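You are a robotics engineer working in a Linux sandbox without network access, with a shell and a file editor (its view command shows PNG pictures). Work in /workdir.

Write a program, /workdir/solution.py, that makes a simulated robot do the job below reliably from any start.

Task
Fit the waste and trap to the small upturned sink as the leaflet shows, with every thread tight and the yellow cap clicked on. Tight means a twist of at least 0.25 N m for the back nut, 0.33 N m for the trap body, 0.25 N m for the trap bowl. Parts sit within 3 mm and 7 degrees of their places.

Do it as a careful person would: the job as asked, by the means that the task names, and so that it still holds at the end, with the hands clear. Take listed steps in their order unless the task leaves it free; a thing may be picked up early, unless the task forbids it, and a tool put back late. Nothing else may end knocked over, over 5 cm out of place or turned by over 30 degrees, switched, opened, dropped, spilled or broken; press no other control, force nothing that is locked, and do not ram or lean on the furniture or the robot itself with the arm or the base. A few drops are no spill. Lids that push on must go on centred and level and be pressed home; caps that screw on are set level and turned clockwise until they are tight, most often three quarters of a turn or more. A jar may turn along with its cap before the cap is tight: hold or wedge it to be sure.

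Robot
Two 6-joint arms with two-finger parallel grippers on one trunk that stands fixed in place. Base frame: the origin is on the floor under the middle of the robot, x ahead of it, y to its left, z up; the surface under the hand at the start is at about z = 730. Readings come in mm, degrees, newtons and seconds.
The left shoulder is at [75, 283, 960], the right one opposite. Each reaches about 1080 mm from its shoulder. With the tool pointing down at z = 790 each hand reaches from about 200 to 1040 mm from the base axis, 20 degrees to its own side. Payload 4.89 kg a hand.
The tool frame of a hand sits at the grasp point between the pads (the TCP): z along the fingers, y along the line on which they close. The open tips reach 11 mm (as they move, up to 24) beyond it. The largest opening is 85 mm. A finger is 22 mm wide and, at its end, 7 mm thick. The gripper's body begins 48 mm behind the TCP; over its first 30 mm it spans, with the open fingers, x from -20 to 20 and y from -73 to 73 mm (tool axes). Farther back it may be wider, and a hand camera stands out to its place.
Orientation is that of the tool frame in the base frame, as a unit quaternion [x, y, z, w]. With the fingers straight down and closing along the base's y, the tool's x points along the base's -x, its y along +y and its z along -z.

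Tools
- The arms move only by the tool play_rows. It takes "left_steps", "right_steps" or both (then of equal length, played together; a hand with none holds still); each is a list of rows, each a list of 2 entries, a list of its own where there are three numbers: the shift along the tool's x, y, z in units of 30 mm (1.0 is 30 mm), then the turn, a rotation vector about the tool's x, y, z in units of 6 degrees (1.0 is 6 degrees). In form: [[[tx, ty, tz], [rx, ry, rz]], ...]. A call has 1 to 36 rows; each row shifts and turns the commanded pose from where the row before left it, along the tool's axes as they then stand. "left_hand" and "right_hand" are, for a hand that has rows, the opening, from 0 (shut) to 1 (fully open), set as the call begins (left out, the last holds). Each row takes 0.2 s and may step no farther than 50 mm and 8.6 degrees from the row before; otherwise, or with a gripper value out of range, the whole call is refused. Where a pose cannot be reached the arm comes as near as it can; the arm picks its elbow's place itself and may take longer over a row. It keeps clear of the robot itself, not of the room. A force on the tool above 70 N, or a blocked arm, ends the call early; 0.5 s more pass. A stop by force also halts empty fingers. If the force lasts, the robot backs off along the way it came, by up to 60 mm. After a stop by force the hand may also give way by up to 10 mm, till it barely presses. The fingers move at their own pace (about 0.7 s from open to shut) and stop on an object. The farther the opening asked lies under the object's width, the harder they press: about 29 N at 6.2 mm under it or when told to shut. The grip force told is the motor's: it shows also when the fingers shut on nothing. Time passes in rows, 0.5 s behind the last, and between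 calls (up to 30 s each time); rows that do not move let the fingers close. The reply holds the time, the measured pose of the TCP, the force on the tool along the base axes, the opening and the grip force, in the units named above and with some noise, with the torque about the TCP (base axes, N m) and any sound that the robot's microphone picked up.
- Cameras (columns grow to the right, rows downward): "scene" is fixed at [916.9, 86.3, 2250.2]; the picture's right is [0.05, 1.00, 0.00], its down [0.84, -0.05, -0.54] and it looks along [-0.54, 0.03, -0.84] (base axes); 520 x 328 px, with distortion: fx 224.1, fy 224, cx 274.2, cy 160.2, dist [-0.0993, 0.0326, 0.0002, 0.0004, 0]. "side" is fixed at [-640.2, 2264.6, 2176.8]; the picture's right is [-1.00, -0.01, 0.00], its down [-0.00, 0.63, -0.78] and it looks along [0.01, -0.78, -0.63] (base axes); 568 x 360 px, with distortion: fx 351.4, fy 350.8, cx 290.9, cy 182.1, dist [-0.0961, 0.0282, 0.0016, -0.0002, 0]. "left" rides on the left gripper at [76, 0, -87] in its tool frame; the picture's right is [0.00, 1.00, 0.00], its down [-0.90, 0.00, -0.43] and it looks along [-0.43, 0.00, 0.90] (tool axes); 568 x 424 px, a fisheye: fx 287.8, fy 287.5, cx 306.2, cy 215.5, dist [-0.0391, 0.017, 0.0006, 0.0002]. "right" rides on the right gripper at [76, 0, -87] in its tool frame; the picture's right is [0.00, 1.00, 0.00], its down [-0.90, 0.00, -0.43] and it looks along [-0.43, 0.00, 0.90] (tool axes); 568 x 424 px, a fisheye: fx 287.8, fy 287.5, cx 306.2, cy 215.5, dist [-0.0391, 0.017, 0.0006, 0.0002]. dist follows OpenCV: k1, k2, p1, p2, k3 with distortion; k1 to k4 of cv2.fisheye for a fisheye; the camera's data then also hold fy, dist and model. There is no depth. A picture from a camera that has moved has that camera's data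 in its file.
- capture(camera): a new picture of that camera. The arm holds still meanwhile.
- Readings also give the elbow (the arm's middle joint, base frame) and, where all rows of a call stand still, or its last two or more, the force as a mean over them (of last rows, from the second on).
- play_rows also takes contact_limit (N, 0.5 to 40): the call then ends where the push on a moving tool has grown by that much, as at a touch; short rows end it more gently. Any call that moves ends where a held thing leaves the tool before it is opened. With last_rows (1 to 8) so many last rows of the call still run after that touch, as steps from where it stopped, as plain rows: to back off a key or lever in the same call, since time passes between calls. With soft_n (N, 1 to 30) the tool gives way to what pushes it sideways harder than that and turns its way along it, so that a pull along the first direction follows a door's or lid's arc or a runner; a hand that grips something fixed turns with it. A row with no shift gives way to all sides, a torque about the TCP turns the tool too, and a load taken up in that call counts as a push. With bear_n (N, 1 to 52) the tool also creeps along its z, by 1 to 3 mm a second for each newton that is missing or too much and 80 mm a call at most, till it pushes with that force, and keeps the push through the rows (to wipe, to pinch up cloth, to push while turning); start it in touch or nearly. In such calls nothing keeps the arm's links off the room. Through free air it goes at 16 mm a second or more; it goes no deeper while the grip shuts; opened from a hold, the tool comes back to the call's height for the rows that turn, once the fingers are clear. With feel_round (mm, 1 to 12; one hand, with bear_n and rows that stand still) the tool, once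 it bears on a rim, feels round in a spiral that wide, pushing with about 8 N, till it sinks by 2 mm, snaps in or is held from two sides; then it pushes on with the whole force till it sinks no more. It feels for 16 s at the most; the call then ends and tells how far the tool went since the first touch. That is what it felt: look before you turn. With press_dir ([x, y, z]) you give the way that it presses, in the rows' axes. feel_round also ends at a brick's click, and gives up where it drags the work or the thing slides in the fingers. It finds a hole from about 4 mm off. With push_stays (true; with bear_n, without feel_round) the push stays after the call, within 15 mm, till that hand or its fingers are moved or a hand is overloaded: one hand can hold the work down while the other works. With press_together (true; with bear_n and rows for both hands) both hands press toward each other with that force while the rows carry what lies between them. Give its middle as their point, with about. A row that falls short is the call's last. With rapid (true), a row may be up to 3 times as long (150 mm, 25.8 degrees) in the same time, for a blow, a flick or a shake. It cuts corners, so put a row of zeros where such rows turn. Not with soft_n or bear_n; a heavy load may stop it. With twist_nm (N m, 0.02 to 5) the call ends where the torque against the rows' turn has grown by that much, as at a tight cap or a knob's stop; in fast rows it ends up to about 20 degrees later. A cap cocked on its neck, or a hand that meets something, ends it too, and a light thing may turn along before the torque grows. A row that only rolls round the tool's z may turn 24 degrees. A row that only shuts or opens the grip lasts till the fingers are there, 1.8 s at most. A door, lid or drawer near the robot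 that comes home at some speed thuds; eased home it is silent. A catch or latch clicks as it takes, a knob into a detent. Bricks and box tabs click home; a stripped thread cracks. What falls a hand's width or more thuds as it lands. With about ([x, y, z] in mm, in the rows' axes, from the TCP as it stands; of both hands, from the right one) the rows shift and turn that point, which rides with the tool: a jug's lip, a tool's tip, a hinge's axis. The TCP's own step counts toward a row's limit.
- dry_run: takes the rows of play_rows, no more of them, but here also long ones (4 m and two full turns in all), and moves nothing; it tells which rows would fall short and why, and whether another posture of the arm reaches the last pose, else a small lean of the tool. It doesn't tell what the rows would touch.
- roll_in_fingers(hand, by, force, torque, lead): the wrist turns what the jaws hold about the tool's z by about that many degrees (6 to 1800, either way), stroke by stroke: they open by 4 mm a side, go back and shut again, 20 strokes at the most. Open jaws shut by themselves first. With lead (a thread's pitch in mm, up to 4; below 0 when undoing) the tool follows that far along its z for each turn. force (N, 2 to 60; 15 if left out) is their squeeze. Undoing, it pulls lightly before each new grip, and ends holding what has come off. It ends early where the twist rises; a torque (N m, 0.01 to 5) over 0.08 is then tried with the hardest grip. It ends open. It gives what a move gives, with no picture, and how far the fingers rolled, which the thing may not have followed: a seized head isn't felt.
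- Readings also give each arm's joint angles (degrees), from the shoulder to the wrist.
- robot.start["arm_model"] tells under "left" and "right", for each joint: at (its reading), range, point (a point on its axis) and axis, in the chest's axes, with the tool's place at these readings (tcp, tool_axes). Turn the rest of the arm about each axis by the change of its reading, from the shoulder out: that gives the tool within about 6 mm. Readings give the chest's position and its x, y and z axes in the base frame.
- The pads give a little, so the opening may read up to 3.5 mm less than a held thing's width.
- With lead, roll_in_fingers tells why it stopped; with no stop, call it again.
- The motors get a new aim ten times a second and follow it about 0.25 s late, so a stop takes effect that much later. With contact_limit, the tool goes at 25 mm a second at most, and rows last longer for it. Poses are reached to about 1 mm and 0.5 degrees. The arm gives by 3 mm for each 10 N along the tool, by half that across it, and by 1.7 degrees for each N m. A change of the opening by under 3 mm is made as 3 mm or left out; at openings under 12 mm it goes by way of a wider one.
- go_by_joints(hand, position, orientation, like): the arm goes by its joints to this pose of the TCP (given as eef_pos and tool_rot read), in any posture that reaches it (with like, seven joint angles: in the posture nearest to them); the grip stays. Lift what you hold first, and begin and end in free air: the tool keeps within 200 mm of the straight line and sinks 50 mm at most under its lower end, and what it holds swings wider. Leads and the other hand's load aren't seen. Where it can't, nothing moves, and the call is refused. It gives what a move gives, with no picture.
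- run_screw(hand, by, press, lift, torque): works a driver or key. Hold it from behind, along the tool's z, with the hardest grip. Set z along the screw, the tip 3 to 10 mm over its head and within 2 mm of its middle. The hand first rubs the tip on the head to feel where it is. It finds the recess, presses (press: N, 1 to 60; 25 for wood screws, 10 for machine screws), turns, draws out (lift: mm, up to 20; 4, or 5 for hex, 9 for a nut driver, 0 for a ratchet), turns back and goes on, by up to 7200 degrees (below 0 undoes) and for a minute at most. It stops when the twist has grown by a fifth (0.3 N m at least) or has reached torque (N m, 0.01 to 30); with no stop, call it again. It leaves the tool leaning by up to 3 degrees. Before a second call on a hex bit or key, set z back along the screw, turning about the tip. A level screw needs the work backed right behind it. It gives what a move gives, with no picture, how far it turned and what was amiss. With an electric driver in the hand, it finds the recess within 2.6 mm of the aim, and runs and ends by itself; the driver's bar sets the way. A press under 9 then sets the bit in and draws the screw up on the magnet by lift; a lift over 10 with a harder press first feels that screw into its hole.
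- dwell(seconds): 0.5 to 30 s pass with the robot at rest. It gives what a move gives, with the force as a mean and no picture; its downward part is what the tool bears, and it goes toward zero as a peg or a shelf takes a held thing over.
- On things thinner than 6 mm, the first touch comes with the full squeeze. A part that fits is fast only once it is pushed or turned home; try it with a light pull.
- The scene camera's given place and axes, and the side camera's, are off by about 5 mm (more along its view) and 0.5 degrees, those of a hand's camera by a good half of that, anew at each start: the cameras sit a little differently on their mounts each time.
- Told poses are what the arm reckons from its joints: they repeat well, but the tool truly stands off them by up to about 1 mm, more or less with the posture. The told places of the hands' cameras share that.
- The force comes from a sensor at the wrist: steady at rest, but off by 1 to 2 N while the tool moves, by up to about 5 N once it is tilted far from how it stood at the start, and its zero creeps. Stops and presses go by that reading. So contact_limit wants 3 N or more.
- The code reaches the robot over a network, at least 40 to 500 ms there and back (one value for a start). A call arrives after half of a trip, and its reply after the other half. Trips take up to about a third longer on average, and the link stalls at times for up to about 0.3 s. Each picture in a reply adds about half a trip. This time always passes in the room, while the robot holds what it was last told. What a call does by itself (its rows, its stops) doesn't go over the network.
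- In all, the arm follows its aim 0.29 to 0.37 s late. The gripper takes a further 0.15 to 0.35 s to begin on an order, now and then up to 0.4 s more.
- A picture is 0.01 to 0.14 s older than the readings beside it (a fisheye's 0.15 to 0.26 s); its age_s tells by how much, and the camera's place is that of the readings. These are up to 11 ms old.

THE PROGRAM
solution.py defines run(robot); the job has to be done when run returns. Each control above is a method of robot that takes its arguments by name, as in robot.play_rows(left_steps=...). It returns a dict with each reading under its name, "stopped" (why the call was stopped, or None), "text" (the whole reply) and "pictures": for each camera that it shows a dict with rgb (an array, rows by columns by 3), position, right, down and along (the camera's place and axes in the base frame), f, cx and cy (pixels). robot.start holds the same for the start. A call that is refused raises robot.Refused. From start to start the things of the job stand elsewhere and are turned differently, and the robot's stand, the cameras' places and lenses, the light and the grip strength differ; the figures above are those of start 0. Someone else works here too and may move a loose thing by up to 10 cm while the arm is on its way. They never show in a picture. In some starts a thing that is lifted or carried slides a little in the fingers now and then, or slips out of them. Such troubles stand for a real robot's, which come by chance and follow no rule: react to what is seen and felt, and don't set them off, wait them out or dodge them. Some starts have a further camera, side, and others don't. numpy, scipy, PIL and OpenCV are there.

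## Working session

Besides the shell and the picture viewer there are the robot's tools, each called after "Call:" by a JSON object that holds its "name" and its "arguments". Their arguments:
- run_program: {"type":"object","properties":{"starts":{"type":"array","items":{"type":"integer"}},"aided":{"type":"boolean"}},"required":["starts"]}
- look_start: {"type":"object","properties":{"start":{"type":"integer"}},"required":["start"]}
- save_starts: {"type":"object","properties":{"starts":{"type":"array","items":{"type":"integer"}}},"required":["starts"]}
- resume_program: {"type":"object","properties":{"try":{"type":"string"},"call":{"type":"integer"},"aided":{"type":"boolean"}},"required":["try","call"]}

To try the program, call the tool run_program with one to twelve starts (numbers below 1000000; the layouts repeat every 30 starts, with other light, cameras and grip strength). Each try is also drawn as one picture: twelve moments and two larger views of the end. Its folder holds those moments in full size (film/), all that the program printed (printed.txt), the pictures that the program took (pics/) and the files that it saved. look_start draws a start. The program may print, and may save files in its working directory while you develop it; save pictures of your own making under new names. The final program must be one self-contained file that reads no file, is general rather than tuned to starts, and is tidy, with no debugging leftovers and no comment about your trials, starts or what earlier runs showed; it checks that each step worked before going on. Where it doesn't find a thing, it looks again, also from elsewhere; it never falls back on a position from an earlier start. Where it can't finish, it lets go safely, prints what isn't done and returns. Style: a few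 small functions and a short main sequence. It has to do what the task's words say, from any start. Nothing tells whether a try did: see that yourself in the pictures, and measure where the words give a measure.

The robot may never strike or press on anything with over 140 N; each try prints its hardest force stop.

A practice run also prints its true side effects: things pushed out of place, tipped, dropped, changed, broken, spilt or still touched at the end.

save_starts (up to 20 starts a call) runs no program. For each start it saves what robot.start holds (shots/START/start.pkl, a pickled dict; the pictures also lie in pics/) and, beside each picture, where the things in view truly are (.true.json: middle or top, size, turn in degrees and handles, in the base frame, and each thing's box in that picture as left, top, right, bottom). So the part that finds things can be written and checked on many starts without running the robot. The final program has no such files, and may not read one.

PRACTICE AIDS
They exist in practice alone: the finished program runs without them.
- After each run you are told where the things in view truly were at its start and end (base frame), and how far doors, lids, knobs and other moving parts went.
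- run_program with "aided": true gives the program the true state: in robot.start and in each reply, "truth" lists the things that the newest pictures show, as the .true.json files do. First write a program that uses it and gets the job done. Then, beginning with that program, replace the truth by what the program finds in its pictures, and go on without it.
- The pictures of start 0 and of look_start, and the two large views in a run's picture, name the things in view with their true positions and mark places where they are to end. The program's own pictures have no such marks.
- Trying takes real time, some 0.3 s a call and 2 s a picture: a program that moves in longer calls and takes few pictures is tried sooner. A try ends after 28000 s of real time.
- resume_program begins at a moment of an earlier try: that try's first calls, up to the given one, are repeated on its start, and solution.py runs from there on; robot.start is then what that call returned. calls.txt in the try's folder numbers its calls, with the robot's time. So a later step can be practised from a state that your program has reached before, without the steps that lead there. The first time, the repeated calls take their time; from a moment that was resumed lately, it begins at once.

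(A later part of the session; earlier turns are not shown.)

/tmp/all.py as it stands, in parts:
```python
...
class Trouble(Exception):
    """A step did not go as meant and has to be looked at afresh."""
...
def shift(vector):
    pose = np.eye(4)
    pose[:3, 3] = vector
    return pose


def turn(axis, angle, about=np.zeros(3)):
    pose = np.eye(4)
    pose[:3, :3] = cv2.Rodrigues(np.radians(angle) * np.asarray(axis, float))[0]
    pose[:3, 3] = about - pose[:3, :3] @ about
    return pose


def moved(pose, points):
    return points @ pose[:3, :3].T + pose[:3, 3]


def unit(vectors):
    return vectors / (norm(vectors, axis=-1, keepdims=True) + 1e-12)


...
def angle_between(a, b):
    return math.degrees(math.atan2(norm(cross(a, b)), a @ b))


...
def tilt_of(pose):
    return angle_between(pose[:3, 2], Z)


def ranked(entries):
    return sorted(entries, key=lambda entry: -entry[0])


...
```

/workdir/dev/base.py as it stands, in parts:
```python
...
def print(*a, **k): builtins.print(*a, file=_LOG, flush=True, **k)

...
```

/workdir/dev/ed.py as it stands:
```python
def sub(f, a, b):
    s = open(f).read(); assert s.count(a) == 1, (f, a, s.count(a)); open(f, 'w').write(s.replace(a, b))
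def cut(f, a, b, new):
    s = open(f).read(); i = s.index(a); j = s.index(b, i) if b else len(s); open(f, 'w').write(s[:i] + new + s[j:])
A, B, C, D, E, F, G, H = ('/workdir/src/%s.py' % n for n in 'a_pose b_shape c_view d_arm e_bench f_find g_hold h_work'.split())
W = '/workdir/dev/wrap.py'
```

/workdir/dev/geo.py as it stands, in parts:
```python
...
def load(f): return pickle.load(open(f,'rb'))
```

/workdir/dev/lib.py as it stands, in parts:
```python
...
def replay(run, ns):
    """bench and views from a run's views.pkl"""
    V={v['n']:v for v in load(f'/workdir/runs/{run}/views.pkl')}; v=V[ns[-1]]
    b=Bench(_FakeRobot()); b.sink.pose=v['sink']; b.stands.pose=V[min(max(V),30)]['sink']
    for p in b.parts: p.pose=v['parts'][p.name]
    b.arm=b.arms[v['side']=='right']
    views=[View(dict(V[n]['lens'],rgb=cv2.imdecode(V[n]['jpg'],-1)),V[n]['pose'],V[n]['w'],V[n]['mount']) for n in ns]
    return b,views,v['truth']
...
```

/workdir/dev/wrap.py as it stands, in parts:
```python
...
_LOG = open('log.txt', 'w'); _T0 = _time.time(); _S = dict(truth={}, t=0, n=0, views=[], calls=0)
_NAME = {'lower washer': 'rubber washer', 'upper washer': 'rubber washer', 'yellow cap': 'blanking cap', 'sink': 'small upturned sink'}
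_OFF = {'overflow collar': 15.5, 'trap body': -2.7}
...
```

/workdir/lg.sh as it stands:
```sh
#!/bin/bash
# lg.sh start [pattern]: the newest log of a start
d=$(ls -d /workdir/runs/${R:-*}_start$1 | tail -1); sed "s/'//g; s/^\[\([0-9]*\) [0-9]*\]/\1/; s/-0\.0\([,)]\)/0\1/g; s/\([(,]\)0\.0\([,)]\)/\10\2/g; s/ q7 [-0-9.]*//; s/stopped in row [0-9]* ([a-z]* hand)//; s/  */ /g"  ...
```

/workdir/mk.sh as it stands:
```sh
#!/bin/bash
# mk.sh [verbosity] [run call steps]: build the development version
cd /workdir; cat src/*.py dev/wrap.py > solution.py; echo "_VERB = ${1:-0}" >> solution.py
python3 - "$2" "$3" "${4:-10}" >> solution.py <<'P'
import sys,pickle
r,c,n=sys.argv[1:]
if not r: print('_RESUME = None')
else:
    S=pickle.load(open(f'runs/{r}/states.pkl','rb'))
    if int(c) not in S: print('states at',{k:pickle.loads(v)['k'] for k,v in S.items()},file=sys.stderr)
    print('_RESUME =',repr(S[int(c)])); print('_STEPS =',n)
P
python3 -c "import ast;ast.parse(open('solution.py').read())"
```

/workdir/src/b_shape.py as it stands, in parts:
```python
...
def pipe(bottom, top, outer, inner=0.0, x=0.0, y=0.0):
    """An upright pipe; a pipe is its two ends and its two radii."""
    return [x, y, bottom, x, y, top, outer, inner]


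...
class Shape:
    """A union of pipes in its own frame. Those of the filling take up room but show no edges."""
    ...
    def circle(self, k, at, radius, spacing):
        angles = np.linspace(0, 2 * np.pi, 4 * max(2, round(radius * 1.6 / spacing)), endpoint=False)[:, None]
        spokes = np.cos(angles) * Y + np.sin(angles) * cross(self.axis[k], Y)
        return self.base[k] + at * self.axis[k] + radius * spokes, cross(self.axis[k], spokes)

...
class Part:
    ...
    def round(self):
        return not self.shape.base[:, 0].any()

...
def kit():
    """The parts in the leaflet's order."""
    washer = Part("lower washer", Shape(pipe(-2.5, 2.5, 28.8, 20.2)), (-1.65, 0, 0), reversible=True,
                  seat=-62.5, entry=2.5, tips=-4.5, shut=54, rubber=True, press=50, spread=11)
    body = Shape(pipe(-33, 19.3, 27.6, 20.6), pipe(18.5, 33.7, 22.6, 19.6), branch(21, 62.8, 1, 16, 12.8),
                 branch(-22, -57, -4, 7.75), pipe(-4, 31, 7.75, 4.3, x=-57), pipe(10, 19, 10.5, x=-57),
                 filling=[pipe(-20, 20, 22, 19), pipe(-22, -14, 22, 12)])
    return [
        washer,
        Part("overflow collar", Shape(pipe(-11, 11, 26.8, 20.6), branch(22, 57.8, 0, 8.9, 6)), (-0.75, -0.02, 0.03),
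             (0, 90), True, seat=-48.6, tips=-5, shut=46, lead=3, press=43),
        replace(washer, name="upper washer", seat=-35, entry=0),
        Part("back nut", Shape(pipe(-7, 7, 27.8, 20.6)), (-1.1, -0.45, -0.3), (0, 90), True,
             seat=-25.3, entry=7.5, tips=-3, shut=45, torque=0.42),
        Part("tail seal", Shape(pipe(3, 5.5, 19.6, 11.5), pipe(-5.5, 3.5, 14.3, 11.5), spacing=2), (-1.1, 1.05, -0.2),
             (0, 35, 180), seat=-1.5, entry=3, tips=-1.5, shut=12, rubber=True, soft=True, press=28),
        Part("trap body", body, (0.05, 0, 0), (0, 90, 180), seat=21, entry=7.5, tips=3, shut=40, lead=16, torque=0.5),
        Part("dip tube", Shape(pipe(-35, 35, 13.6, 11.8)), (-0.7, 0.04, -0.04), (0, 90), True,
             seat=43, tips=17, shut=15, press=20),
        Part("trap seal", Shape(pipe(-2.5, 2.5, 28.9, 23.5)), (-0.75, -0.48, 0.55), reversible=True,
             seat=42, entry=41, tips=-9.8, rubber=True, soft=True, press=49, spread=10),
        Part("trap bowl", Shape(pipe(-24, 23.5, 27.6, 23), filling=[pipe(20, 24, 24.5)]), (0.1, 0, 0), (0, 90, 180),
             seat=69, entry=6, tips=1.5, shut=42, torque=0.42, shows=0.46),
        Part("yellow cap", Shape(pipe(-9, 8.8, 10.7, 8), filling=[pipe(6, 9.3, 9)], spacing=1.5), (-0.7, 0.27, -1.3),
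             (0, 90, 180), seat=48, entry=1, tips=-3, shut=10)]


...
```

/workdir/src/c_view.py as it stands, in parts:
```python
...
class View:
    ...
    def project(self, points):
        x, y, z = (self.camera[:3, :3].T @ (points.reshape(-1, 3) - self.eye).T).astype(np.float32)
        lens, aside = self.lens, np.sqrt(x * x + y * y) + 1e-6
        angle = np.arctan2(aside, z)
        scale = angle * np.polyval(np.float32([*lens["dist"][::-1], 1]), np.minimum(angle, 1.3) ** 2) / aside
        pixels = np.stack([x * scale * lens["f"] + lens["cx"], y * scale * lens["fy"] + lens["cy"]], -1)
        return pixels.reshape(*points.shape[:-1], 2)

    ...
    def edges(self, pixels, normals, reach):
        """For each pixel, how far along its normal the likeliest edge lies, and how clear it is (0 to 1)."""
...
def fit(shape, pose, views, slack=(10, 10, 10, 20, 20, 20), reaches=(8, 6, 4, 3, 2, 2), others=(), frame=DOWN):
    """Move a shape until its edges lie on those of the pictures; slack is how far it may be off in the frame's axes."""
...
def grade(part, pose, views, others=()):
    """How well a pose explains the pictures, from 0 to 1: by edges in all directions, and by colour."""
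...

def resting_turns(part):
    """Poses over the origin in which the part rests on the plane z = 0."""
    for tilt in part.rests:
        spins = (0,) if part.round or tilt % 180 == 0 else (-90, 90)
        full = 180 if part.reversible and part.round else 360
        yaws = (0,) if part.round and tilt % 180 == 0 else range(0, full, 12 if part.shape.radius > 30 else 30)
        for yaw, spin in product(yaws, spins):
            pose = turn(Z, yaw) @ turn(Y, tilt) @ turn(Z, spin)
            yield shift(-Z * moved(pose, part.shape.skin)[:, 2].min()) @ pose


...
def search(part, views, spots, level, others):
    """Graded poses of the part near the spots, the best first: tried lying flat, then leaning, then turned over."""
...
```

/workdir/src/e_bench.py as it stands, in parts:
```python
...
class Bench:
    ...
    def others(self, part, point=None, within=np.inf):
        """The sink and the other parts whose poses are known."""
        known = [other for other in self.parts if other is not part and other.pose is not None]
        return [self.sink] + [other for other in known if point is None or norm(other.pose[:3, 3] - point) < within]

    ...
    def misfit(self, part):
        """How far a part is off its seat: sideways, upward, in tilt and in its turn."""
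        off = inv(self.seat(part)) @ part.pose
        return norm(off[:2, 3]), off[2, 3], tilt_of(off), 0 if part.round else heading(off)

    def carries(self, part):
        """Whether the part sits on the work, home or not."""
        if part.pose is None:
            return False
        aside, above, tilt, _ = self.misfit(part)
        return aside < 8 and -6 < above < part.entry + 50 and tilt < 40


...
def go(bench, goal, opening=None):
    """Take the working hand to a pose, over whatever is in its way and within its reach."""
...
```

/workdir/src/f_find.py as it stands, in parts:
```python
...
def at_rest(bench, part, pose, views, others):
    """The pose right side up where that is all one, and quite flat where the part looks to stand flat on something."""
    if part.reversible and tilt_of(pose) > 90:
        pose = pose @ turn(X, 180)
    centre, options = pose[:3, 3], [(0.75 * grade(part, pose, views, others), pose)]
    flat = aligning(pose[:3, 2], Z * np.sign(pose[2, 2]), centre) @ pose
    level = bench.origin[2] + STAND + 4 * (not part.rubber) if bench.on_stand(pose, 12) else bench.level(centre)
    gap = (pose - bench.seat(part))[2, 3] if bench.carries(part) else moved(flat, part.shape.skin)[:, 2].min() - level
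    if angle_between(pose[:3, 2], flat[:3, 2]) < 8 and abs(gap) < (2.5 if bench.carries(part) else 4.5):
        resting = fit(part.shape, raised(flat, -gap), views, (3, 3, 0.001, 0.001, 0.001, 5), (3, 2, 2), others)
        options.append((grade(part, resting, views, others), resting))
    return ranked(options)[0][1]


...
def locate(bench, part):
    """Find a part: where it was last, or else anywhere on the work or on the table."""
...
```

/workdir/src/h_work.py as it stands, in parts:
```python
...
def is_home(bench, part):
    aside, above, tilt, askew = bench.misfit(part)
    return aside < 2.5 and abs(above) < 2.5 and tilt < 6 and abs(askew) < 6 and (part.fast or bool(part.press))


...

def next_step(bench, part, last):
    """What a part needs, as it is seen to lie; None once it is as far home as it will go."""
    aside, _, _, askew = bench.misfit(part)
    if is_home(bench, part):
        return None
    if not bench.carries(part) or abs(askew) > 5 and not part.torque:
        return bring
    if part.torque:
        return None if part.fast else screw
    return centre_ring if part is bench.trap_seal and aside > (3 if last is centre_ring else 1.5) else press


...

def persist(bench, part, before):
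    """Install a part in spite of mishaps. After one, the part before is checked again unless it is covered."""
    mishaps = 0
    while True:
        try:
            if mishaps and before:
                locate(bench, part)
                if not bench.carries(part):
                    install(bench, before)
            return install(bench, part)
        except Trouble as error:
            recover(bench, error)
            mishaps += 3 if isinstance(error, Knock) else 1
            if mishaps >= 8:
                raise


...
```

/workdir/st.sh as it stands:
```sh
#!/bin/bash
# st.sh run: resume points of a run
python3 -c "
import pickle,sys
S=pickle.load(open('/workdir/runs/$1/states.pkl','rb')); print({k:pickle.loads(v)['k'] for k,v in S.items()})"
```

```bash
cd /workdir; R=083 ./lg.sh 133 'yellow|plan|pressed|letting' 130 | tail -42 | head -14; cat > dev/capq.py <<'E'
from lib import *
import re,os
rows=[]
for d in sorted(glob.glob('/workdir/runs/0[6-8]*_start*')):
    if not os.path.exists(d+'/views.pkl'): continue
    for l in open(d+'/log.txt'):
        m=re.search(r'examine yellow cap v(\d+) ([\d.]+) \(([^)]*)\) t(\d+) err\(([^)]*)\) tt(\d+)',l)
        if m: rows.append((d.split('/')[-1],int(m[1]),float(m[2]),int(m[4]),int(m[6]),m[3]))
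print(len(rows))
pickle.dump(rows,open('/tmp/caprows.pkl','wb'))
from collections import Counter
print(Counter((round(r[3]/90),round(r[4]/90)) for r in rows))
print([r for r in rows if round(r[3]/90)!=round(r[4]/90)][:8])
E
cd dev; python3 capq.py
```

```text
790 examine yellow cap v178 0.53 (-4.7,65.6,62.5) t5 err(-0.9,-0.7,2.3) tt180 mis(2.6,14.5,4.8,0)
795 pressed False (-4.4,63.0,48.0) t0 err(-0.5,-4.2,-12.3) tt180
801 examine yellow cap v181 0.52 (-4.2,66.2,62.1) t5 err(-0.3,-1.0,1.9) tt180 mis(2.9,14.1,4.7,0)
806 pressed False (-4.3,63.3,48.0) t0 err(-0.5,-4.0,-12.3) tt180
812 examine yellow cap v184 0.51 (-3.5,66.6,62.0) t4 err(0.3,-0.6,1.8) tt180 mis(3.4,14.0,4.1,0)
817 pressed False (-4.2,63.2,48.0) t0 err(-0.3,-4.0,-12.3) tt180
823 examine yellow cap v187 0.51 (-3.8,66.9,62.1) t5 err(0.1,-0.3,1.9) tt180 mis(3.8,14.1,5.0,0)
828 pressed False (-4.2,63.2,48.0) t0 err(-1.4,-5.1,-12.3) tt180
834 examine yellow cap v190 0.50 (-3.6,67.5,61.8) t4 err(-0.7,-0.7,1.5) tt180 mis(4.2,13.8,4.0,0)
839 pressed False (-4.3,63.3,48.0) t0 err(-1.4,-4.9,-12.3) tt180
845 examine yellow cap v193 0.50 (-3.1,67.9,62.5) t5 err(-0.3,-0.3,2.2) tt180 mis(4.7,14.5,5.0,0)
850 pressed False (-4.2,63.4,48.0) t0 err(-1.4,-5.9,-12.3) tt180
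850 !! TROUBLE in install the yellow cap would not go home w 0.0
858 examine yellow cap v196 0.53 (-2.9,68.4,61.9) t3 err(0,-0.8,1.6) tt180 mis(5.1,13.9,3.5,0)
200
Counter({(0, 0): 135, (1, 1): 26, (2, 2): 20, (0, 2): 19})
[('083_start133', 155, 0.6, 1, 180, '9.0,-219.1,-131.4'), ('083_start133', 160, 0.53, 5, 180, '-4.8,64.0,62.4'), ('083_start133', 163, 0.51, 5, 180, '-4.5,64.3,61.9'), ('083_start133', 166, 0.51, 4, 180, '-5.4,64.4,62.2'), ('083_start133', 169, 0.5, 5, 180, '-5.8,64.1,62.4'), ('083_start133', 172, 0.52, 5, 180, '-5.4,64.7,62.1'), ('083_start133', 175, 0.53, 4, 180, '-4.9,65.4,62.1'), ('083_start133', 178, 0.53, 5, 180, '-4.7,65.6,62.5')]
```

```bash
cd /workdir/dev; cat > capq2.py <<'E'
from lib import *
rows=pickle.load(open('/tmp/caprows.pkl','rb'))
def rim(part,pose,views,others):
    """evidence for the inner rim at the upper end"""
    up=pose if pose[2,2]>0 else pose@turn(X,180)
    ring=Shape(pipe(8.85,8.9,8.0),spacing=1.5)
    out=[]
    for v in views:
        pts,tg=ring.circle(0,0,8.0,1.5); pts=moved(up,pts); tg=tg@up[:3,:3].T
        px=v.project(pts); n=unit(v.project(pts+tg/2)-px)[:,::-1]*(1,-1)
        miss,clear=v.edges(px,n,2)
        out.append((clear/(1+miss**2)).mean())
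    return out
from multiprocessing import Pool
def one(r):
    b,views,T=replay(r[0],[r[1]-2,r[1]-1,r[1]])
    V={v['n']:v for v in load(f'/workdir/runs/{r[0]}/views.pkl')}
    p=b.cap; t=T['blanking cap'][0]
    o=b.others(p,np.array(t['centre']),200)
    st=shift(np.array(t['centre'],float))
    A=ranked((grade(p,q,views,o),q) for q in [fit(p.shape,shift(d)@st,views,others=o) for d in (0*X,2*Z,-2*Z)])[0]
    B=ranked((grade(p,q,views,o),q) for q in [fit(p.shape,shift(d)@st@turn(X,180),views,others=o) for d in (0*X,2*Z,-2*Z)])[0]
    return r[0],r[1],r[4],A[0],B[0],np.mean(rim(p,A[1],views,o)),np.mean(rim(p,B[1],views,o))
sel=[r for r in rows if round(r[4]/90)==2 and not(r[0]=='083_start133' and r[1]>163)]+[r for r in rows if round(r[4]/90)==0][::3]
with Pool(4) as P: R=P.map(one,sel)
for tt in (0,2):
    print('tilt',tt*90)
    print(' | '.join('%s %.2f %.2f r%.2f'%(r[0][-3:],r[3],r[4],r[5]) for r in R if round(r[2]/90)==tt))
E
nproc; time python3 capq2.py
```

```text
2
tilt 0
t11 0.60 0.45 r0.04 | t16 0.65 0.48 r0.05 | t18 0.60 0.45 r0.08 | t20 0.66 0.49 r0.02 | t21 0.62 0.47 r0.04 | t22 0.62 0.47 r0.09 | t28 0.68 0.50 r0.01 | t28 0.68 0.51 r0.03 | t28 0.69 0.51 r0.03 | t28 0.67 0.51 r0.02 | t28 0.65 0.49 r0.01 | t28 0.68 0.51 r0.02 | t60 0.61 0.46 r0.02 | t67 0.60 0.46 r0.04 | t69 0.52 0.39 r0.05 | t75 0.56 0.43 r0.05 | t77 0.55 0.43 r0.11 | t83 0.60 0.45 r0.06 | t84 0.56 0.42 r0.07 | t87 0.61 0.46 r0.05 | t88 0.60 0.45 r0.05 | 100 0.57 0.43 r0.08 | 102 0.62 0.47 r0.04 | 114 0.64 0.48 r0.04 | 118 0.69 0.51 r0.10 | t92 0.61 0.46 r0.03 | t93 0.56 0.42 r0.03 | t95 0.62 0.46 r0.02 | t96 0.59 0.45 r0.03 | t97 0.65 0.49 r0.03 | 101 0.61 0.47 r0.05 | 104 0.64 0.50 r0.10 | 108 0.63 0.48 r0.07 | 108 0.62 0.47 r0.06 | 111 0.62 0.47 r0.03 | 112 0.65 0.50 r0.04 | 115 0.61 0.45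 r0.07 | 119 0.63 0.51 r0.16 | t94 0.67 0.49 r0.09 | 129 0.60 0.45 r0.03 | 132 0.52 0.37 r0.00 | 133 0.53 0.41 r0.09 | 136 0.66 0.51 r0.09 | 138 0.60 0.46 r0.12 | 140 0.66 0.49 r0.02
tilt 180
t16 0.44 0.48 r0.79 | t16 0.43 0.47 r0.92 | t67 0.41 0.46 r0.87 | t67 0.37 0.43 r0.82 | t75 0.42 0.48 r0.88 | t75 0.35 0.44 r0.79 | 105 0.44 0.51 r0.95 | 105 0.49 0.54 r0.90 | t97 0.38 0.42 r0.83 | t97 0.36 0.40 r0.86 | 104 0.39 0.44 r0.92 | 104 0.42 0.47 r0.92 | 106 0.39 0.46 r0.87 | 106 0.42 0.47 r0.88 | 133 0.56 0.58 r0.84 | 133 0.53 0.55 r0.60 | 133 0.50 0.55 r0.75 | 134 0.43 0.49 r0.92 | 134 0.41 0.47 r0.95 | 135 0.45 0.51 r0.92 | 136 0.43 0.46 r0.85 | 136 0.41 0.45 r0.84 | 136 0.49 0.55 r0.90
real	0m20.513s
user	0m34.256s
sys	0m3.338s
```

```bash
cd /workdir/dev; python3 - <<'E'
from ed import *
sub(C,'''def resting_turns(part):''','''def mouth_shows(part, pose, views):
    """How clearly the pictures that face a cup's open end show its inner rim, from 0 to 1."""
    points, tangents = part.shape.circle(0, 0, part.shape.inner[0], 1.5)
    shown = []
    for view in views:
        if angle_between(pose[:3, 3] - view.eye, pose[:3, 2]) < 65:
            pixels, ahead = view.project(moved(pose, np.array([points, points + tangents / 2])))
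            miss, clear = view.edges(pixels, unit(ahead - pixels)[:, ::-1] * (1, -1), 2)
            shown.append(np.mean(clear / (1 + miss ** 2)))
    return sum(shown) / max(len(shown), 1)


def resting_turns(part):''')
E
cat > capq3.py <<'E'
from lib import *
import re,os
from collections import Counter
from multiprocessing import Pool
def rows(name):
    R=[]
    for d in sorted(glob.glob('/workdir/runs/0[6-8]*_start*')):
        if not os.path.exists(d+'/views.pkl'): continue
        for l in open(d+'/log.txt'):
            m=re.search(r'examine %s v(\d+) ([\d.]+) \(([^)]*)\) t(\d+)(?: y\S+)? err\(([^)]*)\) tt(\d+)'%name,l)
            if m: R.append((d.split('/')[-1],int(m[1]),float(m[2]),int(m[4]),int(m[6]),m[3],name))
    return R
def one(r):
    b,views,T=replay(r[0],[r[1]-2,r[1]-1,r[1]])
    p=[q for q in b.parts if q.name==r[6]][0]
    V={v['n']:v for v in load(f'/workdir/runs/{r[0]}/views.pkl')}
    if r[1]+1 not in V: return None
    pose=V[r[1]+1]['parts'][p.name]
    if pose is None or norm(pose[:3,3]-b.origin-eval(r[5]))>3 or abs(tilt_of(pose)-r[3])>2: return None
    return r[0],r[1],r[3],r[4],mouth_shows(p,pose,views),mouth_shows(p,pose@turn(X,180),views)
for n in ('trap bowl','tail seal','trap body'): print(n,Counter((round(r[3]/90),round(r[4]/90)) for r in rows(n)))
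for n in ('yellow cap','trap bowl'):
    with Pool(2) as P: R=[r for r in P.map(one,rows(n)) if r]
    for k in sorted({(round(r[2]/90),round(r[3]/90)) for r in R}):
        S=np.array([r[4:] for r in R if (round(r[2]/90),round(r[3]/90))==k])
        print(n,k,len(S),'open end',np.percentile(S[:,0],[0,50,100]),'closed end',np.percentile(S[:,1],[0,50,90,100]))
E
time python3 capq3.py
```

```text
trap bowl Counter({(0, 0): 169})
tail seal Counter({(0, 0): 138, (2, 2): 1})
trap body Counter({(0, 0): 168, (1, 1): 85})
yellow cap (0, 0) 84 open end [0. 0. 0.] closed end [0.   0.06 0.1  0.19]
yellow cap (0, 2) 2 open end [0. 0. 0.] closed end [0.58 0.68 0.76 0.78]
yellow cap (1, 1) 26 open end [0.   0.44 0.73] closed end [0.   0.21 0.28 0.42]
yellow cap (2, 2) 20 open end [0.67 0.83 0.96] closed end [0. 0. 0. 0.]
trap bowl (0, 0) 117 open end [0. 0. 0.] closed end [0.06 0.11 0.15 0.21]
real	0m48.153s
user	1m22.592s
sys	0m9.545s
```

```bash
cd /workdir/dev; python3 - <<'E'
from ed import *
sub(F,'''    """The pose right side up where that is all one, and quite flat where the part looks to stand flat on something."""
    if part.reversible and tilt_of(pose) > 90:
        pose = pose @ turn(X, 180)
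''','''    """The pose with the right end up, and quite flat where the part looks to stand flat on something."""
    over = pose @ turn(X, 180)
    if part.reversible and tilt_of(pose) > 90:
        pose = over
    if part is bench.cap and mouth_shows(part, over, views) > max(0.45, mouth_shows(part, pose, views)):
        pose = over
''')
cut(H,'def next_step','def persist','''def next_step(bench, part, done):
    """What a part needs, as it is seen to lie after the steps done so far; None once it is as far home as it will go."""
    aside, _, _, askew = bench.misfit(part)
    if is_home(bench, part):
        return None
    if not bench.carries(part):
        return bring
    if part.torque:
        return None if part.fast else screw
    if abs(askew) > 5 or sum(step is not bring for step in done[-5:]) == 5:
        return bring
    return centre_ring if part is bench.trap_seal and aside > (3 if centre_ring in done[-1:] else 1.5) else press


def install(bench, part):
    """Work on a part until the pictures show it home."""
    done = []
    while len(done) < 14:
        locate(bench, part)
        done.append(next_step(bench, part, done))
        if done[-1] is None:
            return
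        done[-1](bench, part)
    raise Trouble("the %s would not go home" % part.name)


''')
E
cd ..; grep -h 'examine trap seal\|pressed\|centred' runs/083_start*/log.txt | wc -l; for s in 132 133 134 136 138 139 141; do R=083 ./lg.sh $s 'examine trap seal|centred|pressed|DONE' 200 | awk '/DONE dip tube/{n++} n==1' | sed 's/.*mis(\([^,]*\),\([^,]*\),\([^,]*\),.*/(\1 \2 \3)/; s/.*centred.*/C/; s/.*pressed.*/P/; s/.*DONE.*/D/; s/.*examine.*/e/' | tr '\n' ' '; echo; done; ./st.sh 083_start133 | tail -c 300
```

```text
371
D e e (6.4 9.6 24.8) C (3.4 10.8 19.1) C (2.0 10.5 19.6) P (1.1 0 0.0) D 
D e e (3.3 10.5 21.0) C (3.0 10.3 20.3) P (4.8 10.9 22.9) C (2.4 10.3 19.4) P (5.0 10.7 23.2) C (2.3 10.0 19.7) P (1.4 0 0.0) D 
D e e e (2.2 10.1 19.1) C (1.9 9.7 19.3) P (1.4 10.0 18.4) P (1.0 0 0.0) D 
D e e (5.7 9.2 21.3) C (2.2 10.3 19.3) P (4.2 10.9 23.1) C (2.2 9.9 20.0) P (1.5 0 0.0) D 
D e e (0.9 0 0.0) D 
D e e (5.1 10.4 22.3) C (1.6 9.2 17.9) P (1.1 0 0.0) D 
D e e (6.7 8.5 27.3) C (6.3 10.1 28.4) C (3.3 10.9 21.3) C (2.0 10.7 19.8) P (4.1 10.8 22.4) C (2.7 10.8 20.3) P (4.6 10.9 22.8) C (2.5 10.3 19.5) P (4.4 10.7 22.9) C (3.5 11.1 20.9) C (2.0 10.6 19.3) P (3.8 11.0 22.3) C (2.1 10.5 19.5) (2.2 10.4 19.8) C (2.0 10.6 19.4) P (4.0 10.7 22.2) C (3.0 10.5 18.9) P (4.3 10.9 22.2) C (3.1 10.8 19.4) C (3.0 10.8 19.0) P (3.6 10.8 22.2) C (2.6 10.6 19.4) P (4.5 11.3 22.6) C (2.1 10.7 18.8) P (5.1 10.8 22.1) C (3.0 11.3 17.8) C (2.3 10.5 20.4) P (5.2 10.5 24.4) (5.4 10.9 23.6) C (2.2 10.7 19.4) P (1.7 10.6 18.3) C (1.5 9.9 17.8) P (1.5 0 0.0) D 
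7, 506: 7, 515: 7, 526: 7, 535: 7, 546: 7, 555: 7, 566: 7, 572: 6, 578: 8, 609: 8, 669: 8, 675: 9, 695: 9, 718: 9, 729: 9, 740: 9, 751: 9, 762: 9, 773: 9, 784: 9, 795: 9, 806: 9, 817: 9, 828: 9, 839: 9, 852: 9, 858: 9, 869: 9, 880: 9, 891: 9, 902: 9, 913: 9, 956: 9, 962: 8, 968: 9, 989: 9, 1011: 9}
```

```bash
cd /workdir; ./mk.sh 0 083_start133 718 1
```

```text
(no output)
```

Call:
{"name": "resume_program", "arguments": {"try": "runs/083_start133", "call": 718, "aided": true}}

```text
start 133: the program ran to its end; ended at 1823 s after 72 calls; force stops 0; side effects: none; picture: runs/087_start133/film.png
truly, at the start (base frame, mm): rubber washer middle [320.0, 170.0, 751.0], turned -90.0 degrees; overflow collar middle [431.0, 170.0, 751.0], turned 0.0 degrees; rubber washer middle [320.0, 255.0, 751.0], turned -90.0 degrees; tail seal middle [538.0, 192.0, 745.0], turned 93.0 degrees; dip tube middle [495.0, -329.0, 775.0], turned -176.0 degrees; trap seal middle [520.0, -200.0, 751.0], turned -90.0 degrees; back nut middle [350.0, 339.0, 737.0], turned 163.0 degrees; trap body middle [321.0, -345.0, 765.0], turned 150.0 degrees; trap bowl middle [315.0, -200.0, 764.0], turned -94.0 degrees; blanking cap middle [590.0, -113.0, 741.0], turned 96.0 degrees; small upturned sink middle [420.0, -15.0, 811.0], turned -90.0 degrees; waste leaflet middle [745.0, -41.0, 863.0], turned -95.0 degrees; wooden parts board middle [420.0, -15.0, 742.0], turned -90.0 degrees
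truly, at the end (base frame, mm): rubber washer middle [418.0, -9.0, 847.0], turned -167.0 degrees; overflow collar middle [418.0, -25.0, 834.0], turned -89.0 degrees; rubber washer middle [417.0, -9.0, 820.0], turned -136.0 degrees; tail seal middle [418.0, -9.0, 880.0], turned 101.0 degrees; dip tube middle [417.0, -9.0, 925.0], turned -178.0 degrees; trap seal middle [418.0, -9.0, 924.0], turned 43.0 degrees; back nut middle [417.0, -9.0, 857.0], turned -11.0 degrees; trap body middle [417.0, -6.0, 903.0], turned -88.0 degrees; trap bowl middle [417.0, -9.0, 951.0], turned 91.0 degrees; blanking cap middle [415.0, 49.0, 930.0], turned 123.0 degrees
```

```bash
cd /workdir; R=087 ./lg.sh 133 'examine|press|centred|plan|TROUBLE|snap|DONE' 130
```

```text
725 examine yellow cap v3 0.54 (-4.9,64.3,62.1) t176 err(0,0,1.9) tt180 
725 plan seat_goals none
727 plan table_goals open 34 room 7.3 tilt 31 yaw -43 -> (-130,-140,-132) tilt 55 yaw -30 room 7.3
745 examine yellow cap v8 0.55 (-130.4,-138.7,-130.1) t92 err(-0.5,0,0.7) tt90 
745 plan seat_goals none
748 plan table_goals open 34 room 7.3 tilt 47 yaw 150 -> (-130,-140,-133) tilt 45 yaw 150 room 7.3
767 examine yellow cap v13 0.66 (-132.3,-138.5,-133.0) t0 err(-0.5,0.2,-0.3) tt0 
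769 plan seat_goals open 36 room 8.3 tilt 0 yaw 0 -> (-5,64,49) tilt 0 yaw -58 room 2.7
780 {bear_n: 20} 4 (-3.9,63.8,67.5) F (-0.4,-1.7,18.8) Tz 0.05 w 21.7 [heard: snap]
789 examine yellow cap v18 0.61 (-5.0,63.8,48.0) t0 err(-0.1,-0.4,-0.3) tt0 mis(1.0,0,0.0,0)
789 == DONE yellow cap
```

```bash
cd /workdir; ./mk.sh 0; python3 -m pyflakes solution.py 2>&1 | head -5
```

```text
python3.13: No module named pyflakes
```

Call:
{"name": "run_program", "arguments": {"starts": [135,137,140,142,143,144,145,146,147,148,149,150]}}

```text
start 135: the program ran to its end; ended at 1614 s after 749 calls; force stops 0; side effects: none; picture: runs/088_start135/film.png
truly, at the start (base frame, mm): rubber washer middle [470.0, 220.0, 751.0], turned -90.0 degrees; overflow collar middle [581.0, 220.0, 751.0], turned 0.0 degrees; rubber washer middle [470.0, 305.0, 751.0], turned -90.0 degrees; tail seal middle [676.0, 223.0, 745.0], turned 93.0 degrees; dip tube middle [473.0, -347.0, 744.0], turned -2.0 degrees; trap seal middle [670.0, -150.0, 751.0], turned -90.0 degrees; back nut middle [571.0, 400.0, 737.0], turned 32.0 degrees; trap body middle [470.0, -190.0, 773.0], turned -90.0 degrees; trap bowl middle [594.0, -312.0, 759.0], turned -176.0 degrees; blanking cap middle [762.0, -196.0, 739.0], turned -91.0 degrees; small upturned sink middle [570.0, 35.0, 811.0], turned -90.0 degrees; wooden parts board middle [570.0, 35.0, 742.0], turned -90.0 degrees
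truly, at the end (base frame, mm): rubber washer middle [571.0, 36.0, 820.0], turned -95.0 degrees; overflow collar middle [570.0, 21.0, 834.0], turned -94.0 degrees; rubber washer middle [571.0, 37.0, 847.0], turned -8.0 degrees; tail seal middle [571.0, 36.0, 880.0], turned 97.0 degrees; dip tube middle [572.0, 37.0, 925.0], turned 65.0 degrees; trap seal middle [571.0, 36.0, 924.0], turned -180.0 degrees; back nut middle [571.0, 36.0, 857.0], turned -166.0 degrees; trap body middle [571.0, 40.0, 903.0], turned -91.0 degrees; trap bowl middle [571.0, 36.0, 951.0], turned -62.0 degrees; blanking cap middle [572.0, 94.0, 930.0], turned -47.0 degrees

start 137: the program ran to its end; ended at 1394 s after 643 calls; force stops 0; side effects: none; picture: runs/088_start137/film.png
truly, at the start (base frame, mm): rubber washer middle [420.0, 70.0, 751.0], turned -90.0 degrees; overflow collar middle [531.0, 70.0, 751.0], turned 0.0 degrees; rubber washer middle [420.0, 155.0, 751.0], turned -90.0 degrees; tail seal middle [635.0, 57.0, 745.0], turned 171.0 degrees; dip tube middle [664.0, -377.0, 775.0], turned -18.0 degrees; trap seal middle [620.0, -300.0, 751.0], turned -90.0 degrees; back nut middle [593.0, 155.0, 747.0], turned 116.0 degrees; trap body middle [387.0, -311.0, 766.0], turned 12.0 degrees; trap bowl middle [525.0, -300.0, 764.0], turned -90.0 degrees; blanking cap middle [587.0, -459.0, 739.0], turned -84.0 degrees; waste leaflet middle [847.0, -74.0, 863.0], turned -88.0 degrees; small upturned sink middle [520.0, -115.0, 811.0], turned -90.0 degrees; wooden parts board middle [520.0, -115.0, 742.0], turned -90.0 degrees
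truly, at the end (base frame, mm): rubber washer middle [521.0, -110.0, 820.0], turned -78.0 degrees; overflow collar middle [520.0, -126.0, 834.0], turned -92.0 degrees; rubber washer middle [521.0, -111.0, 847.0], turned -51.0 degrees; tail seal middle [521.0, -111.0, 880.0], turned 172.0 degrees; dip tube middle [520.0, -110.0, 925.0], turned -19.0 degrees; trap seal middle [521.0, -110.0, 924.0], turned -89.0 degrees; back nut middle [521.0, -111.0, 857.0], turned -139.0 degrees; trap body middle [521.0, -107.0, 903.0], turned -90.0 degrees; trap bowl middle [521.0, -111.0, 951.0], turned 85.0 degrees; blanking cap middle [521.0, -53.0, 930.0], turned 143.0 degrees

start 140: the program ran to its end; ended at 1456 s after 686 calls; force stops 0; side effects: none; picture: runs/088_start140/film.png
truly, at the start (base frame, mm): rubber washer middle [320.0, 120.0, 751.0], turned -90.0 degrees; overflow collar middle [431.0, 120.0, 751.0], turned 0.0 degrees; rubber washer middle [320.0, 205.0, 751.0], turned -90.0 degrees; tail seal middle [520.0, 122.0, 745.0], turned -115.0 degrees; dip tube middle [423.0, -259.0, 775.0], turned 33.0 degrees; trap seal middle [520.0, -250.0, 751.0], turned -90.0 degrees; back nut middle [425.0, 295.0, 737.0], turned -138.0 degrees; trap body middle [253.0, -318.0, 763.0], turned 107.0 degrees; trap bowl middle [422.0, -424.0, 754.0], turned -33.0 degrees; blanking cap middle [385.0, -332.0, 749.0], turned -144.0 degrees; small upturned sink middle [420.0, -65.0, 811.0], turned -90.0 degrees; waste leaflet middle [711.0, -133.0, 863.0], turned -87.0 degrees; wooden parts board middle [420.0, -65.0, 742.0], turned -90.0 degrees
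truly, at the end (base frame, mm): rubber washer middle [419.0, -63.0, 820.0], turned -74.0 degrees; overflow collar middle [419.0, -79.0, 834.0], turned -92.0 degrees; rubber washer middle [419.0, -64.0, 847.0], turned -67.0 degrees; tail seal middle [419.0, -64.0, 880.0], turned -114.0 degrees; dip tube middle [419.0, -64.0, 925.0], turned 31.0 degrees; trap seal middle [419.0, -63.0, 924.0], turned -87.0 degrees; back nut middle [419.0, -64.0, 857.0], turned 27.0 degrees; trap body middle [419.0, -60.0, 903.0], turned -90.0 degrees; trap bowl middle [419.0, -64.0, 951.0], turned 156.0 degrees; blanking cap middle [420.0, -6.0, 930.0], turned -88.0 degrees

start 142: the program ran to its end; ended at 1548 s after 722 calls; force stops 0; side effects: none; picture: runs/088_start142/film.png
truly, at the start (base frame, mm): rubber washer middle [420.0, 220.0, 751.0], turned -90.0 degrees; overflow collar middle [531.0, 220.0, 751.0], turned 0.0 degrees; rubber washer middle [420.0, 305.0, 751.0], turned -90.0 degrees; tail seal middle [656.0, 265.0, 745.0], turned -94.0 degrees; dip tube middle [492.0, -325.0, 744.0], turned -180.0 degrees; trap seal middle [620.0, -150.0, 751.0], turned -90.0 degrees; back nut middle [583.0, 329.0, 747.0], turned 93.0 degrees; trap body middle [414.0, -186.0, 767.0], turned 83.0 degrees; trap bowl middle [525.0, -150.0, 764.0], turned -90.0 degrees; blanking cap middle [634.0, -305.0, 739.0], turned 72.0 degrees; small upturned sink middle [520.0, 35.0, 811.0], turned -90.0 degrees; wooden parts board middle [520.0, 35.0, 742.0], turned -90.0 degrees
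truly, at the end (base frame, mm): rubber washer middle [522.0, 44.0, 820.0], turned -78.0 degrees; overflow collar middle [521.0, 28.0, 834.0], turned -93.0 degrees; rubber washer middle [521.0, 44.0, 847.0], turned -52.0 degrees; tail seal middle [522.0, 44.0, 880.0], turned -94.0 degrees; dip tube middle [521.0, 44.0, 925.0], turned 81.0 degrees; trap seal middle [521.0, 44.0, 924.0], turned 104.0 degrees; back nut middle [522.0, 44.0, 857.0], turned -147.0 degrees; trap body middle [522.0, 47.0, 903.0], turned -91.0 degrees; trap bowl middle [522.0, 44.0, 951.0], turned 99.0 degrees; blanking cap middle [522.0, 102.0, 930.0], turned 42.0 degrees

start 143: the program ran to its end; ended at 1539 s after 709 calls; force stops 0; side effects: none; picture: runs/088_start143/film.png
truly, at the start (base frame, mm): rubber washer middle [370.0, 120.0, 751.0], turned -90.0 degrees; overflow collar middle [489.0, 127.0, 751.0], turned 134.0 degrees; rubber washer middle [370.0, 205.0, 751.0], turned -90.0 degrees; tail seal middle [600.0, 160.0, 745.0], turned -63.0 degrees; dip tube middle [534.0, -403.0, 765.0], turned 39.0 degrees; trap seal middle [570.0, -250.0, 751.0], turned -90.0 degrees; back nut middle [538.0, 265.0, 744.0], turned -162.0 degrees; trap body middle [337.0, -248.0, 766.0], turned -21.0 degrees; trap bowl middle [374.0, -367.0, 764.0], turned 11.0 degrees; blanking cap middle [602.0, -372.0, 749.0], turned -124.0 degrees; small upturned sink middle [470.0, -65.0, 811.0], turned -90.0 degrees; waste leaflet middle [763.0, -79.0, 863.0], turned -93.0 degrees; wooden parts board middle [470.0, -65.0, 742.0], turned -90.0 degrees
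truly, at the end (base frame, mm): rubber washer middle [473.0, -62.0, 820.0], turned -47.0 degrees; overflow collar middle [472.0, -78.0, 834.0], turned -90.0 degrees; rubber washer middle [473.0, -63.0, 847.0], turned -124.0 degrees; dip tube middle [472.0, -63.0, 925.0], turned 38.0 degrees; trap seal middle [472.0, -63.0, 924.0], turned 177.0 degrees; back nut middle [472.0, -62.0, 857.0], turned 35.0 degrees; trap body middle [472.0, -59.0, 903.0], turned -90.0 degrees; trap bowl middle [472.0, -62.0, 951.0], turned -174.0 degrees; blanking cap middle [472.0, -4.0, 930.0], turned -170.0 degrees

start 144: the program ran to its end; ended at 1755 s after 702 calls; force stops 0; side effects: none; picture: runs/088_start144/film.png
truly, at the start (base frame, mm): rubber washer middle [520.0, 70.0, 751.0], turned -90.0 degrees; overflow collar middle [683.0, 83.0, 751.0], turned -18.0 degrees; rubber washer middle [520.0, 155.0, 751.0], turned -90.0 degrees; tail seal middle [768.0, 84.0, 745.0], turned -17.0 degrees; dip tube middle [551.0, -315.0, 775.0], turned -159.0 degrees; trap seal middle [720.0, -300.0, 751.0], turned -90.0 degrees; back nut middle [671.0, 235.0, 737.0], turned -20.0 degrees; trap body middle [592.0, -469.0, 760.0], turned 8.0 degrees; trap bowl middle [640.0, -358.0, 764.0], turned -160.0 degrees; blanking cap middle [510.0, -456.0, 741.0], turned 174.0 degrees; small upturned sink middle [620.0, -115.0, 811.0], turned -90.0 degrees; wooden parts board middle [620.0, -115.0, 742.0], turned -90.0 degrees; waste leaflet middle [935.0, -91.0, 863.0], turned -83.0 degrees
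truly, at the end (base frame, mm): rubber washer middle [621.0, -118.0, 820.0], turned -77.0 degrees; overflow collar middle [620.0, -133.0, 834.0], turned -94.0 degrees; rubber washer middle [622.0, -117.0, 847.0], turned -53.0 degrees; tail seal middle [621.0, -118.0, 880.0], turned -16.0 degrees; dip tube middle [621.0, -117.0, 925.0], turned -160.0 degrees; trap seal middle [621.0, -117.0, 924.0], turned 0.0 degrees; back nut middle [621.0, -117.0, 857.0], turned 10.0 degrees; trap body middle [621.0, -114.0, 903.0], turned -94.0 degrees; trap bowl middle [621.0, -117.0, 951.0], turned 15.0 degrees; blanking cap middle [625.0, -60.0, 930.0], turned -42.0 degrees

start 145: the program ran to its end; ended at 1385 s after 653 calls; force stops 0; side effects: none; picture: runs/088_start145/film.png
truly, at the start (base frame, mm): rubber washer middle [370.0, 220.0, 751.0], turned -90.0 degrees; overflow collar middle [481.0, 220.0, 751.0], turned 0.0 degrees; rubber washer middle [370.0, 305.0, 751.0], turned -90.0 degrees; tail seal middle [587.0, 250.0, 745.0], turned 178.0 degrees; dip tube middle [433.0, -144.0, 775.0], turned 21.0 degrees; trap seal middle [570.0, -150.0, 751.0], turned -90.0 degrees; back nut middle [482.0, 362.0, 745.0], turned 25.0 degrees; trap body middle [352.0, -214.0, 767.0], turned -123.0 degrees; trap bowl middle [507.0, -320.0, 754.0], turned -125.0 degrees; blanking cap middle [600.0, -279.0, 749.0], turned -118.0 degrees; small upturned sink middle [470.0, 35.0, 811.0], turned -90.0 degrees; waste leaflet middle [790.0, -12.0, 863.0], turned -100.0 degrees; wooden parts board middle [470.0, 35.0, 742.0], turned -90.0 degrees
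truly, at the end (base frame, mm): rubber washer middle [464.0, 37.0, 820.0], turned -47.0 degrees; overflow collar middle [462.0, 22.0, 834.0], turned -92.0 degrees; rubber washer middle [463.0, 36.0, 847.0], turned -125.0 degrees; tail seal middle [463.0, 36.0, 880.0], turned 175.0 degrees; dip tube middle [463.0, 37.0, 925.0], turned 20.0 degrees; trap seal middle [463.0, 37.0, 924.0], turned -173.0 degrees; back nut middle [463.0, 37.0, 857.0], turned 54.0 degrees; trap body middle [463.0, 41.0, 903.0], turned -89.0 degrees; trap bowl middle [463.0, 37.0, 951.0], turned 61.0 degrees; blanking cap middle [462.0, 95.0, 930.0], turned -158.0 degrees

start 146: the program ran to its end; ended at 1394 s after 670 calls; force stops 0; side effects: none; picture: runs/088_start146/film.png
truly, at the start (base frame, mm): rubber washer middle [470.0, 220.0, 751.0], turned -90.0 degrees; overflow collar middle [581.0, 220.0, 751.0], turned 0.0 degrees; rubber washer middle [470.0, 305.0, 751.0], turned -90.0 degrees; tail seal middle [675.0, 265.0, 745.0], turned -90.0 degrees; dip tube middle [753.0, 14.0, 753.0], turned 96.0 degrees; trap seal middle [670.0, -150.0, 751.0], turned -90.0 degrees; back nut middle [659.0, 349.0, 747.0], turned 154.0 degrees; trap body middle [487.0, -215.0, 767.0], turned -139.0 degrees; trap bowl middle [686.0, -314.0, 759.0], turned -33.0 degrees; blanking cap middle [573.0, -148.0, 749.0], turned 164.0 degrees; small upturned sink middle [570.0, 35.0, 811.0], turned -90.0 degrees; wooden parts board middle [570.0, 35.0, 742.0], turned -90.0 degrees; waste leaflet middle [881.0, 48.0, 863.0], turned -94.0 degrees
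truly, at the end (base frame, mm): rubber washer middle [571.0, 36.0, 820.0], turned -112.0 degrees; overflow collar middle [570.0, 19.0, 834.0], turned -91.0 degrees; rubber washer middle [571.0, 36.0, 847.0], turned -35.0 degrees; tail seal middle [571.0, 36.0, 880.0], turned -94.0 degrees; dip tube middle [571.0, 35.0, 925.0], turned 102.0 degrees; trap seal middle [571.0, 34.0, 924.0], turned 16.0 degrees; back nut middle [571.0, 35.0, 857.0], turned -86.0 degrees; trap body middle [571.0, 38.0, 903.0], turned -91.0 degrees; trap bowl middle [571.0, 35.0, 951.0], turned 77.0 degrees; blanking cap middle [571.0, 93.0, 930.0], turned -136.0 degrees

start 147: the program ran to its end; ended at 1721 s after 677 calls; force stops 0; side effects: none; picture: runs/088_start147/film.png
truly, at the start (base frame, mm): rubber washer middle [420.0, 220.0, 751.0], turned -90.0 degrees; overflow collar middle [586.0, 239.0, 751.0], turned -90.0 degrees; rubber washer middle [420.0, 305.0, 751.0], turned -90.0 degrees; tail seal middle [647.0, 211.0, 745.0], turned 88.0 degrees; dip tube middle [646.0, -284.0, 775.0], turned -95.0 degrees; trap seal middle [620.0, -150.0, 751.0], turned -90.0 degrees; back nut middle [564.0, 364.0, 745.0], turned -102.0 degrees; trap body middle [431.0, -269.0, 767.0], turned -39.0 degrees; trap bowl middle [503.0, -148.0, 764.0], turned -55.0 degrees; blanking cap middle [525.0, -299.0, 741.0], turned -155.0 degrees; small upturned sink middle [520.0, 35.0, 811.0], turned -90.0 degrees; wooden parts board middle [520.0, 35.0, 742.0], turned -90.0 degrees; waste leaflet middle [811.0, 89.0, 863.0], turned -96.0 degrees
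truly, at the end (base frame, mm): rubber washer middle [518.0, 32.0, 847.0], turned -53.0 degrees; overflow collar middle [517.0, 15.0, 834.0], turned -94.0 degrees; rubber washer middle [518.0, 31.0, 820.0], turned -94.0 degrees; tail seal middle [518.0, 30.0, 880.0], turned 86.0 degrees; dip tube middle [518.0, 31.0, 925.0], turned -96.0 degrees; trap seal middle [519.0, 30.0, 924.0], turned -66.0 degrees; back nut middle [518.0, 31.0, 857.0], turned 107.0 degrees; trap body middle [518.0, 35.0, 903.0], turned -89.0 degrees; trap bowl middle [518.0, 31.0, 951.0], turned 134.0 degrees; blanking cap middle [517.0, 89.0, 930.0], turned 151.0 degrees

start 148: the program ran to its end; ended at 1560 s after 650 calls; force stops 0; side effects: none; picture: runs/088_start148/film.png
truly, at the start (base frame, mm): rubber washer middle [370.0, 220.0, 751.0], turned -90.0 degrees; overflow collar middle [492.0, 235.0, 751.0], turned 17.0 degrees; rubber washer middle [370.0, 305.0, 751.0], turned -90.0 degrees; tail seal middle [614.0, 206.0, 745.0], turned 27.0 degrees; dip tube middle [444.0, -337.0, 744.0], turned 176.0 degrees; trap seal middle [570.0, -150.0, 751.0], turned -90.0 degrees; back nut middle [515.0, 392.0, 737.0], turned 33.0 degrees; trap body middle [337.0, -276.0, 766.0], turned 120.0 degrees; trap bowl middle [440.0, -152.0, 764.0], turned 162.0 degrees; blanking cap middle [436.0, -245.0, 749.0], turned 31.0 degrees; waste leaflet middle [803.0, 59.0, 863.0], turned -100.0 degrees; small upturned sink middle [470.0, 35.0, 811.0], turned -90.0 degrees; wooden parts board middle [470.0, 35.0, 742.0], turned -90.0 degrees
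truly, at the end (base frame, mm): rubber washer middle [476.0, 31.0, 847.0], turned -144.0 degrees; overflow collar middle [476.0, 14.0, 834.0], turned -91.0 degrees; rubber washer middle [476.0, 31.0, 820.0], turned -93.0 degrees; tail seal middle [476.0, 30.0, 880.0], turned 25.0 degrees; dip tube middle [476.0, 31.0, 925.0], turned 155.0 degrees; trap seal middle [476.0, 30.0, 924.0], turned 34.0 degrees; back nut middle [476.0, 31.0, 857.0], turned -125.0 degrees; trap body middle [476.0, 34.0, 903.0], turned -89.0 degrees; trap bowl middle [476.0, 31.0, 951.0], turned -12.0 degrees; blanking cap middle [474.0, 89.0, 930.0], turned -27.0 degrees

start 149: the program ran to its end; ended at 1503 s after 668 calls; force stops 0; side effects: none; picture: runs/088_start149/film.png
truly, at the start (base frame, mm): rubber washer middle [470.0, 220.0, 751.0], turned -90.0 degrees; overflow collar middle [604.0, 256.0, 751.0], turned 71.0 degrees; rubber washer middle [470.0, 305.0, 751.0], turned -90.0 degrees; tail seal middle [675.0, 265.0, 745.0], turned -90.0 degrees; dip tube middle [533.0, -327.0, 744.0], turned 3.0 degrees; trap seal middle [670.0, -150.0, 751.0], turned -90.0 degrees; back nut middle [552.0, 404.0, 737.0], turned 101.0 degrees; trap body middle [453.0, -194.0, 767.0], turned 87.0 degrees; trap bowl middle [731.0, -246.0, 762.0], turned -28.0 degrees; blanking cap middle [549.0, -279.0, 749.0], turned -101.0 degrees; small upturned sink middle [570.0, 35.0, 811.0], turned -90.0 degrees; wooden parts board middle [570.0, 35.0, 742.0], turned -90.0 degrees
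truly, at the end (base frame, mm): rubber washer middle [573.0, 43.0, 820.0], turned -76.0 degrees; overflow collar middle [572.0, 28.0, 834.0], turned -90.0 degrees; rubber washer middle [573.0, 43.0, 847.0], turned -110.0 degrees; tail seal middle [573.0, 44.0, 880.0], turned -97.0 degrees; dip tube middle [572.0, 44.0, 925.0], turned -2.0 degrees; trap seal middle [573.0, 43.0, 924.0], turned -71.0 degrees; back nut middle [573.0, 43.0, 857.0], turned -98.0 degrees; trap body middle [573.0, 47.0, 903.0], turned -89.0 degrees; trap bowl middle [573.0, 43.0, 951.0], turned 161.0 degrees; blanking cap middle [572.0, 101.0, 930.0], turned -159.0 degrees

start 150: the program ran to its end; ended at 1586 s after 627 calls; force stops 0; side effects: none; picture: runs/088_start150/film.png
truly, at the start (base frame, mm): rubber washer middle [470.0, 120.0, 751.0], turned -90.0 degrees; overflow collar middle [598.0, 134.0, 751.0], turned 71.0 degrees; rubber washer middle [470.0, 205.0, 751.0], turned -90.0 degrees; tail seal middle [692.0, 121.0, 745.0], turned -24.0 degrees; dip tube middle [421.0, -277.0, 775.0], turned -121.0 degrees; trap seal middle [670.0, -250.0, 751.0], turned -90.0 degrees; back nut middle [655.0, 278.0, 742.0], turned 21.0 degrees; trap body middle [450.0, -366.0, 766.0], turned -36.0 degrees; trap bowl middle [589.0, -268.0, 764.0], turned 178.0 degrees; blanking cap middle [627.0, -357.0, 749.0], turned 175.0 degrees; small upturned sink middle [570.0, -65.0, 811.0], turned -90.0 degrees; wooden parts board middle [570.0, -65.0, 742.0], turned -90.0 degrees
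truly, at the end (base frame, mm): rubber washer middle [569.0, -66.0, 820.0], turned -93.0 degrees; overflow collar middle [570.0, -82.0, 834.0], turned -90.0 degrees; rubber washer middle [570.0, -66.0, 847.0], turned -125.0 degrees; tail seal middle [570.0, -66.0, 880.0], turned -27.0 degrees; dip tube middle [570.0, -66.0, 925.0], turned -122.0 degrees; trap seal middle [570.0, -66.0, 924.0], turned -113.0 degrees; back nut middle [570.0, -66.0, 857.0], turned -122.0 degrees; trap body middle [570.0, -62.0, 903.0], turned -90.0 degrees; trap bowl middle [570.0, -66.0, 951.0], turned -7.0 degrees; blanking cap middle [569.0, -8.0, 930.0], turned 117.0 degrees
```

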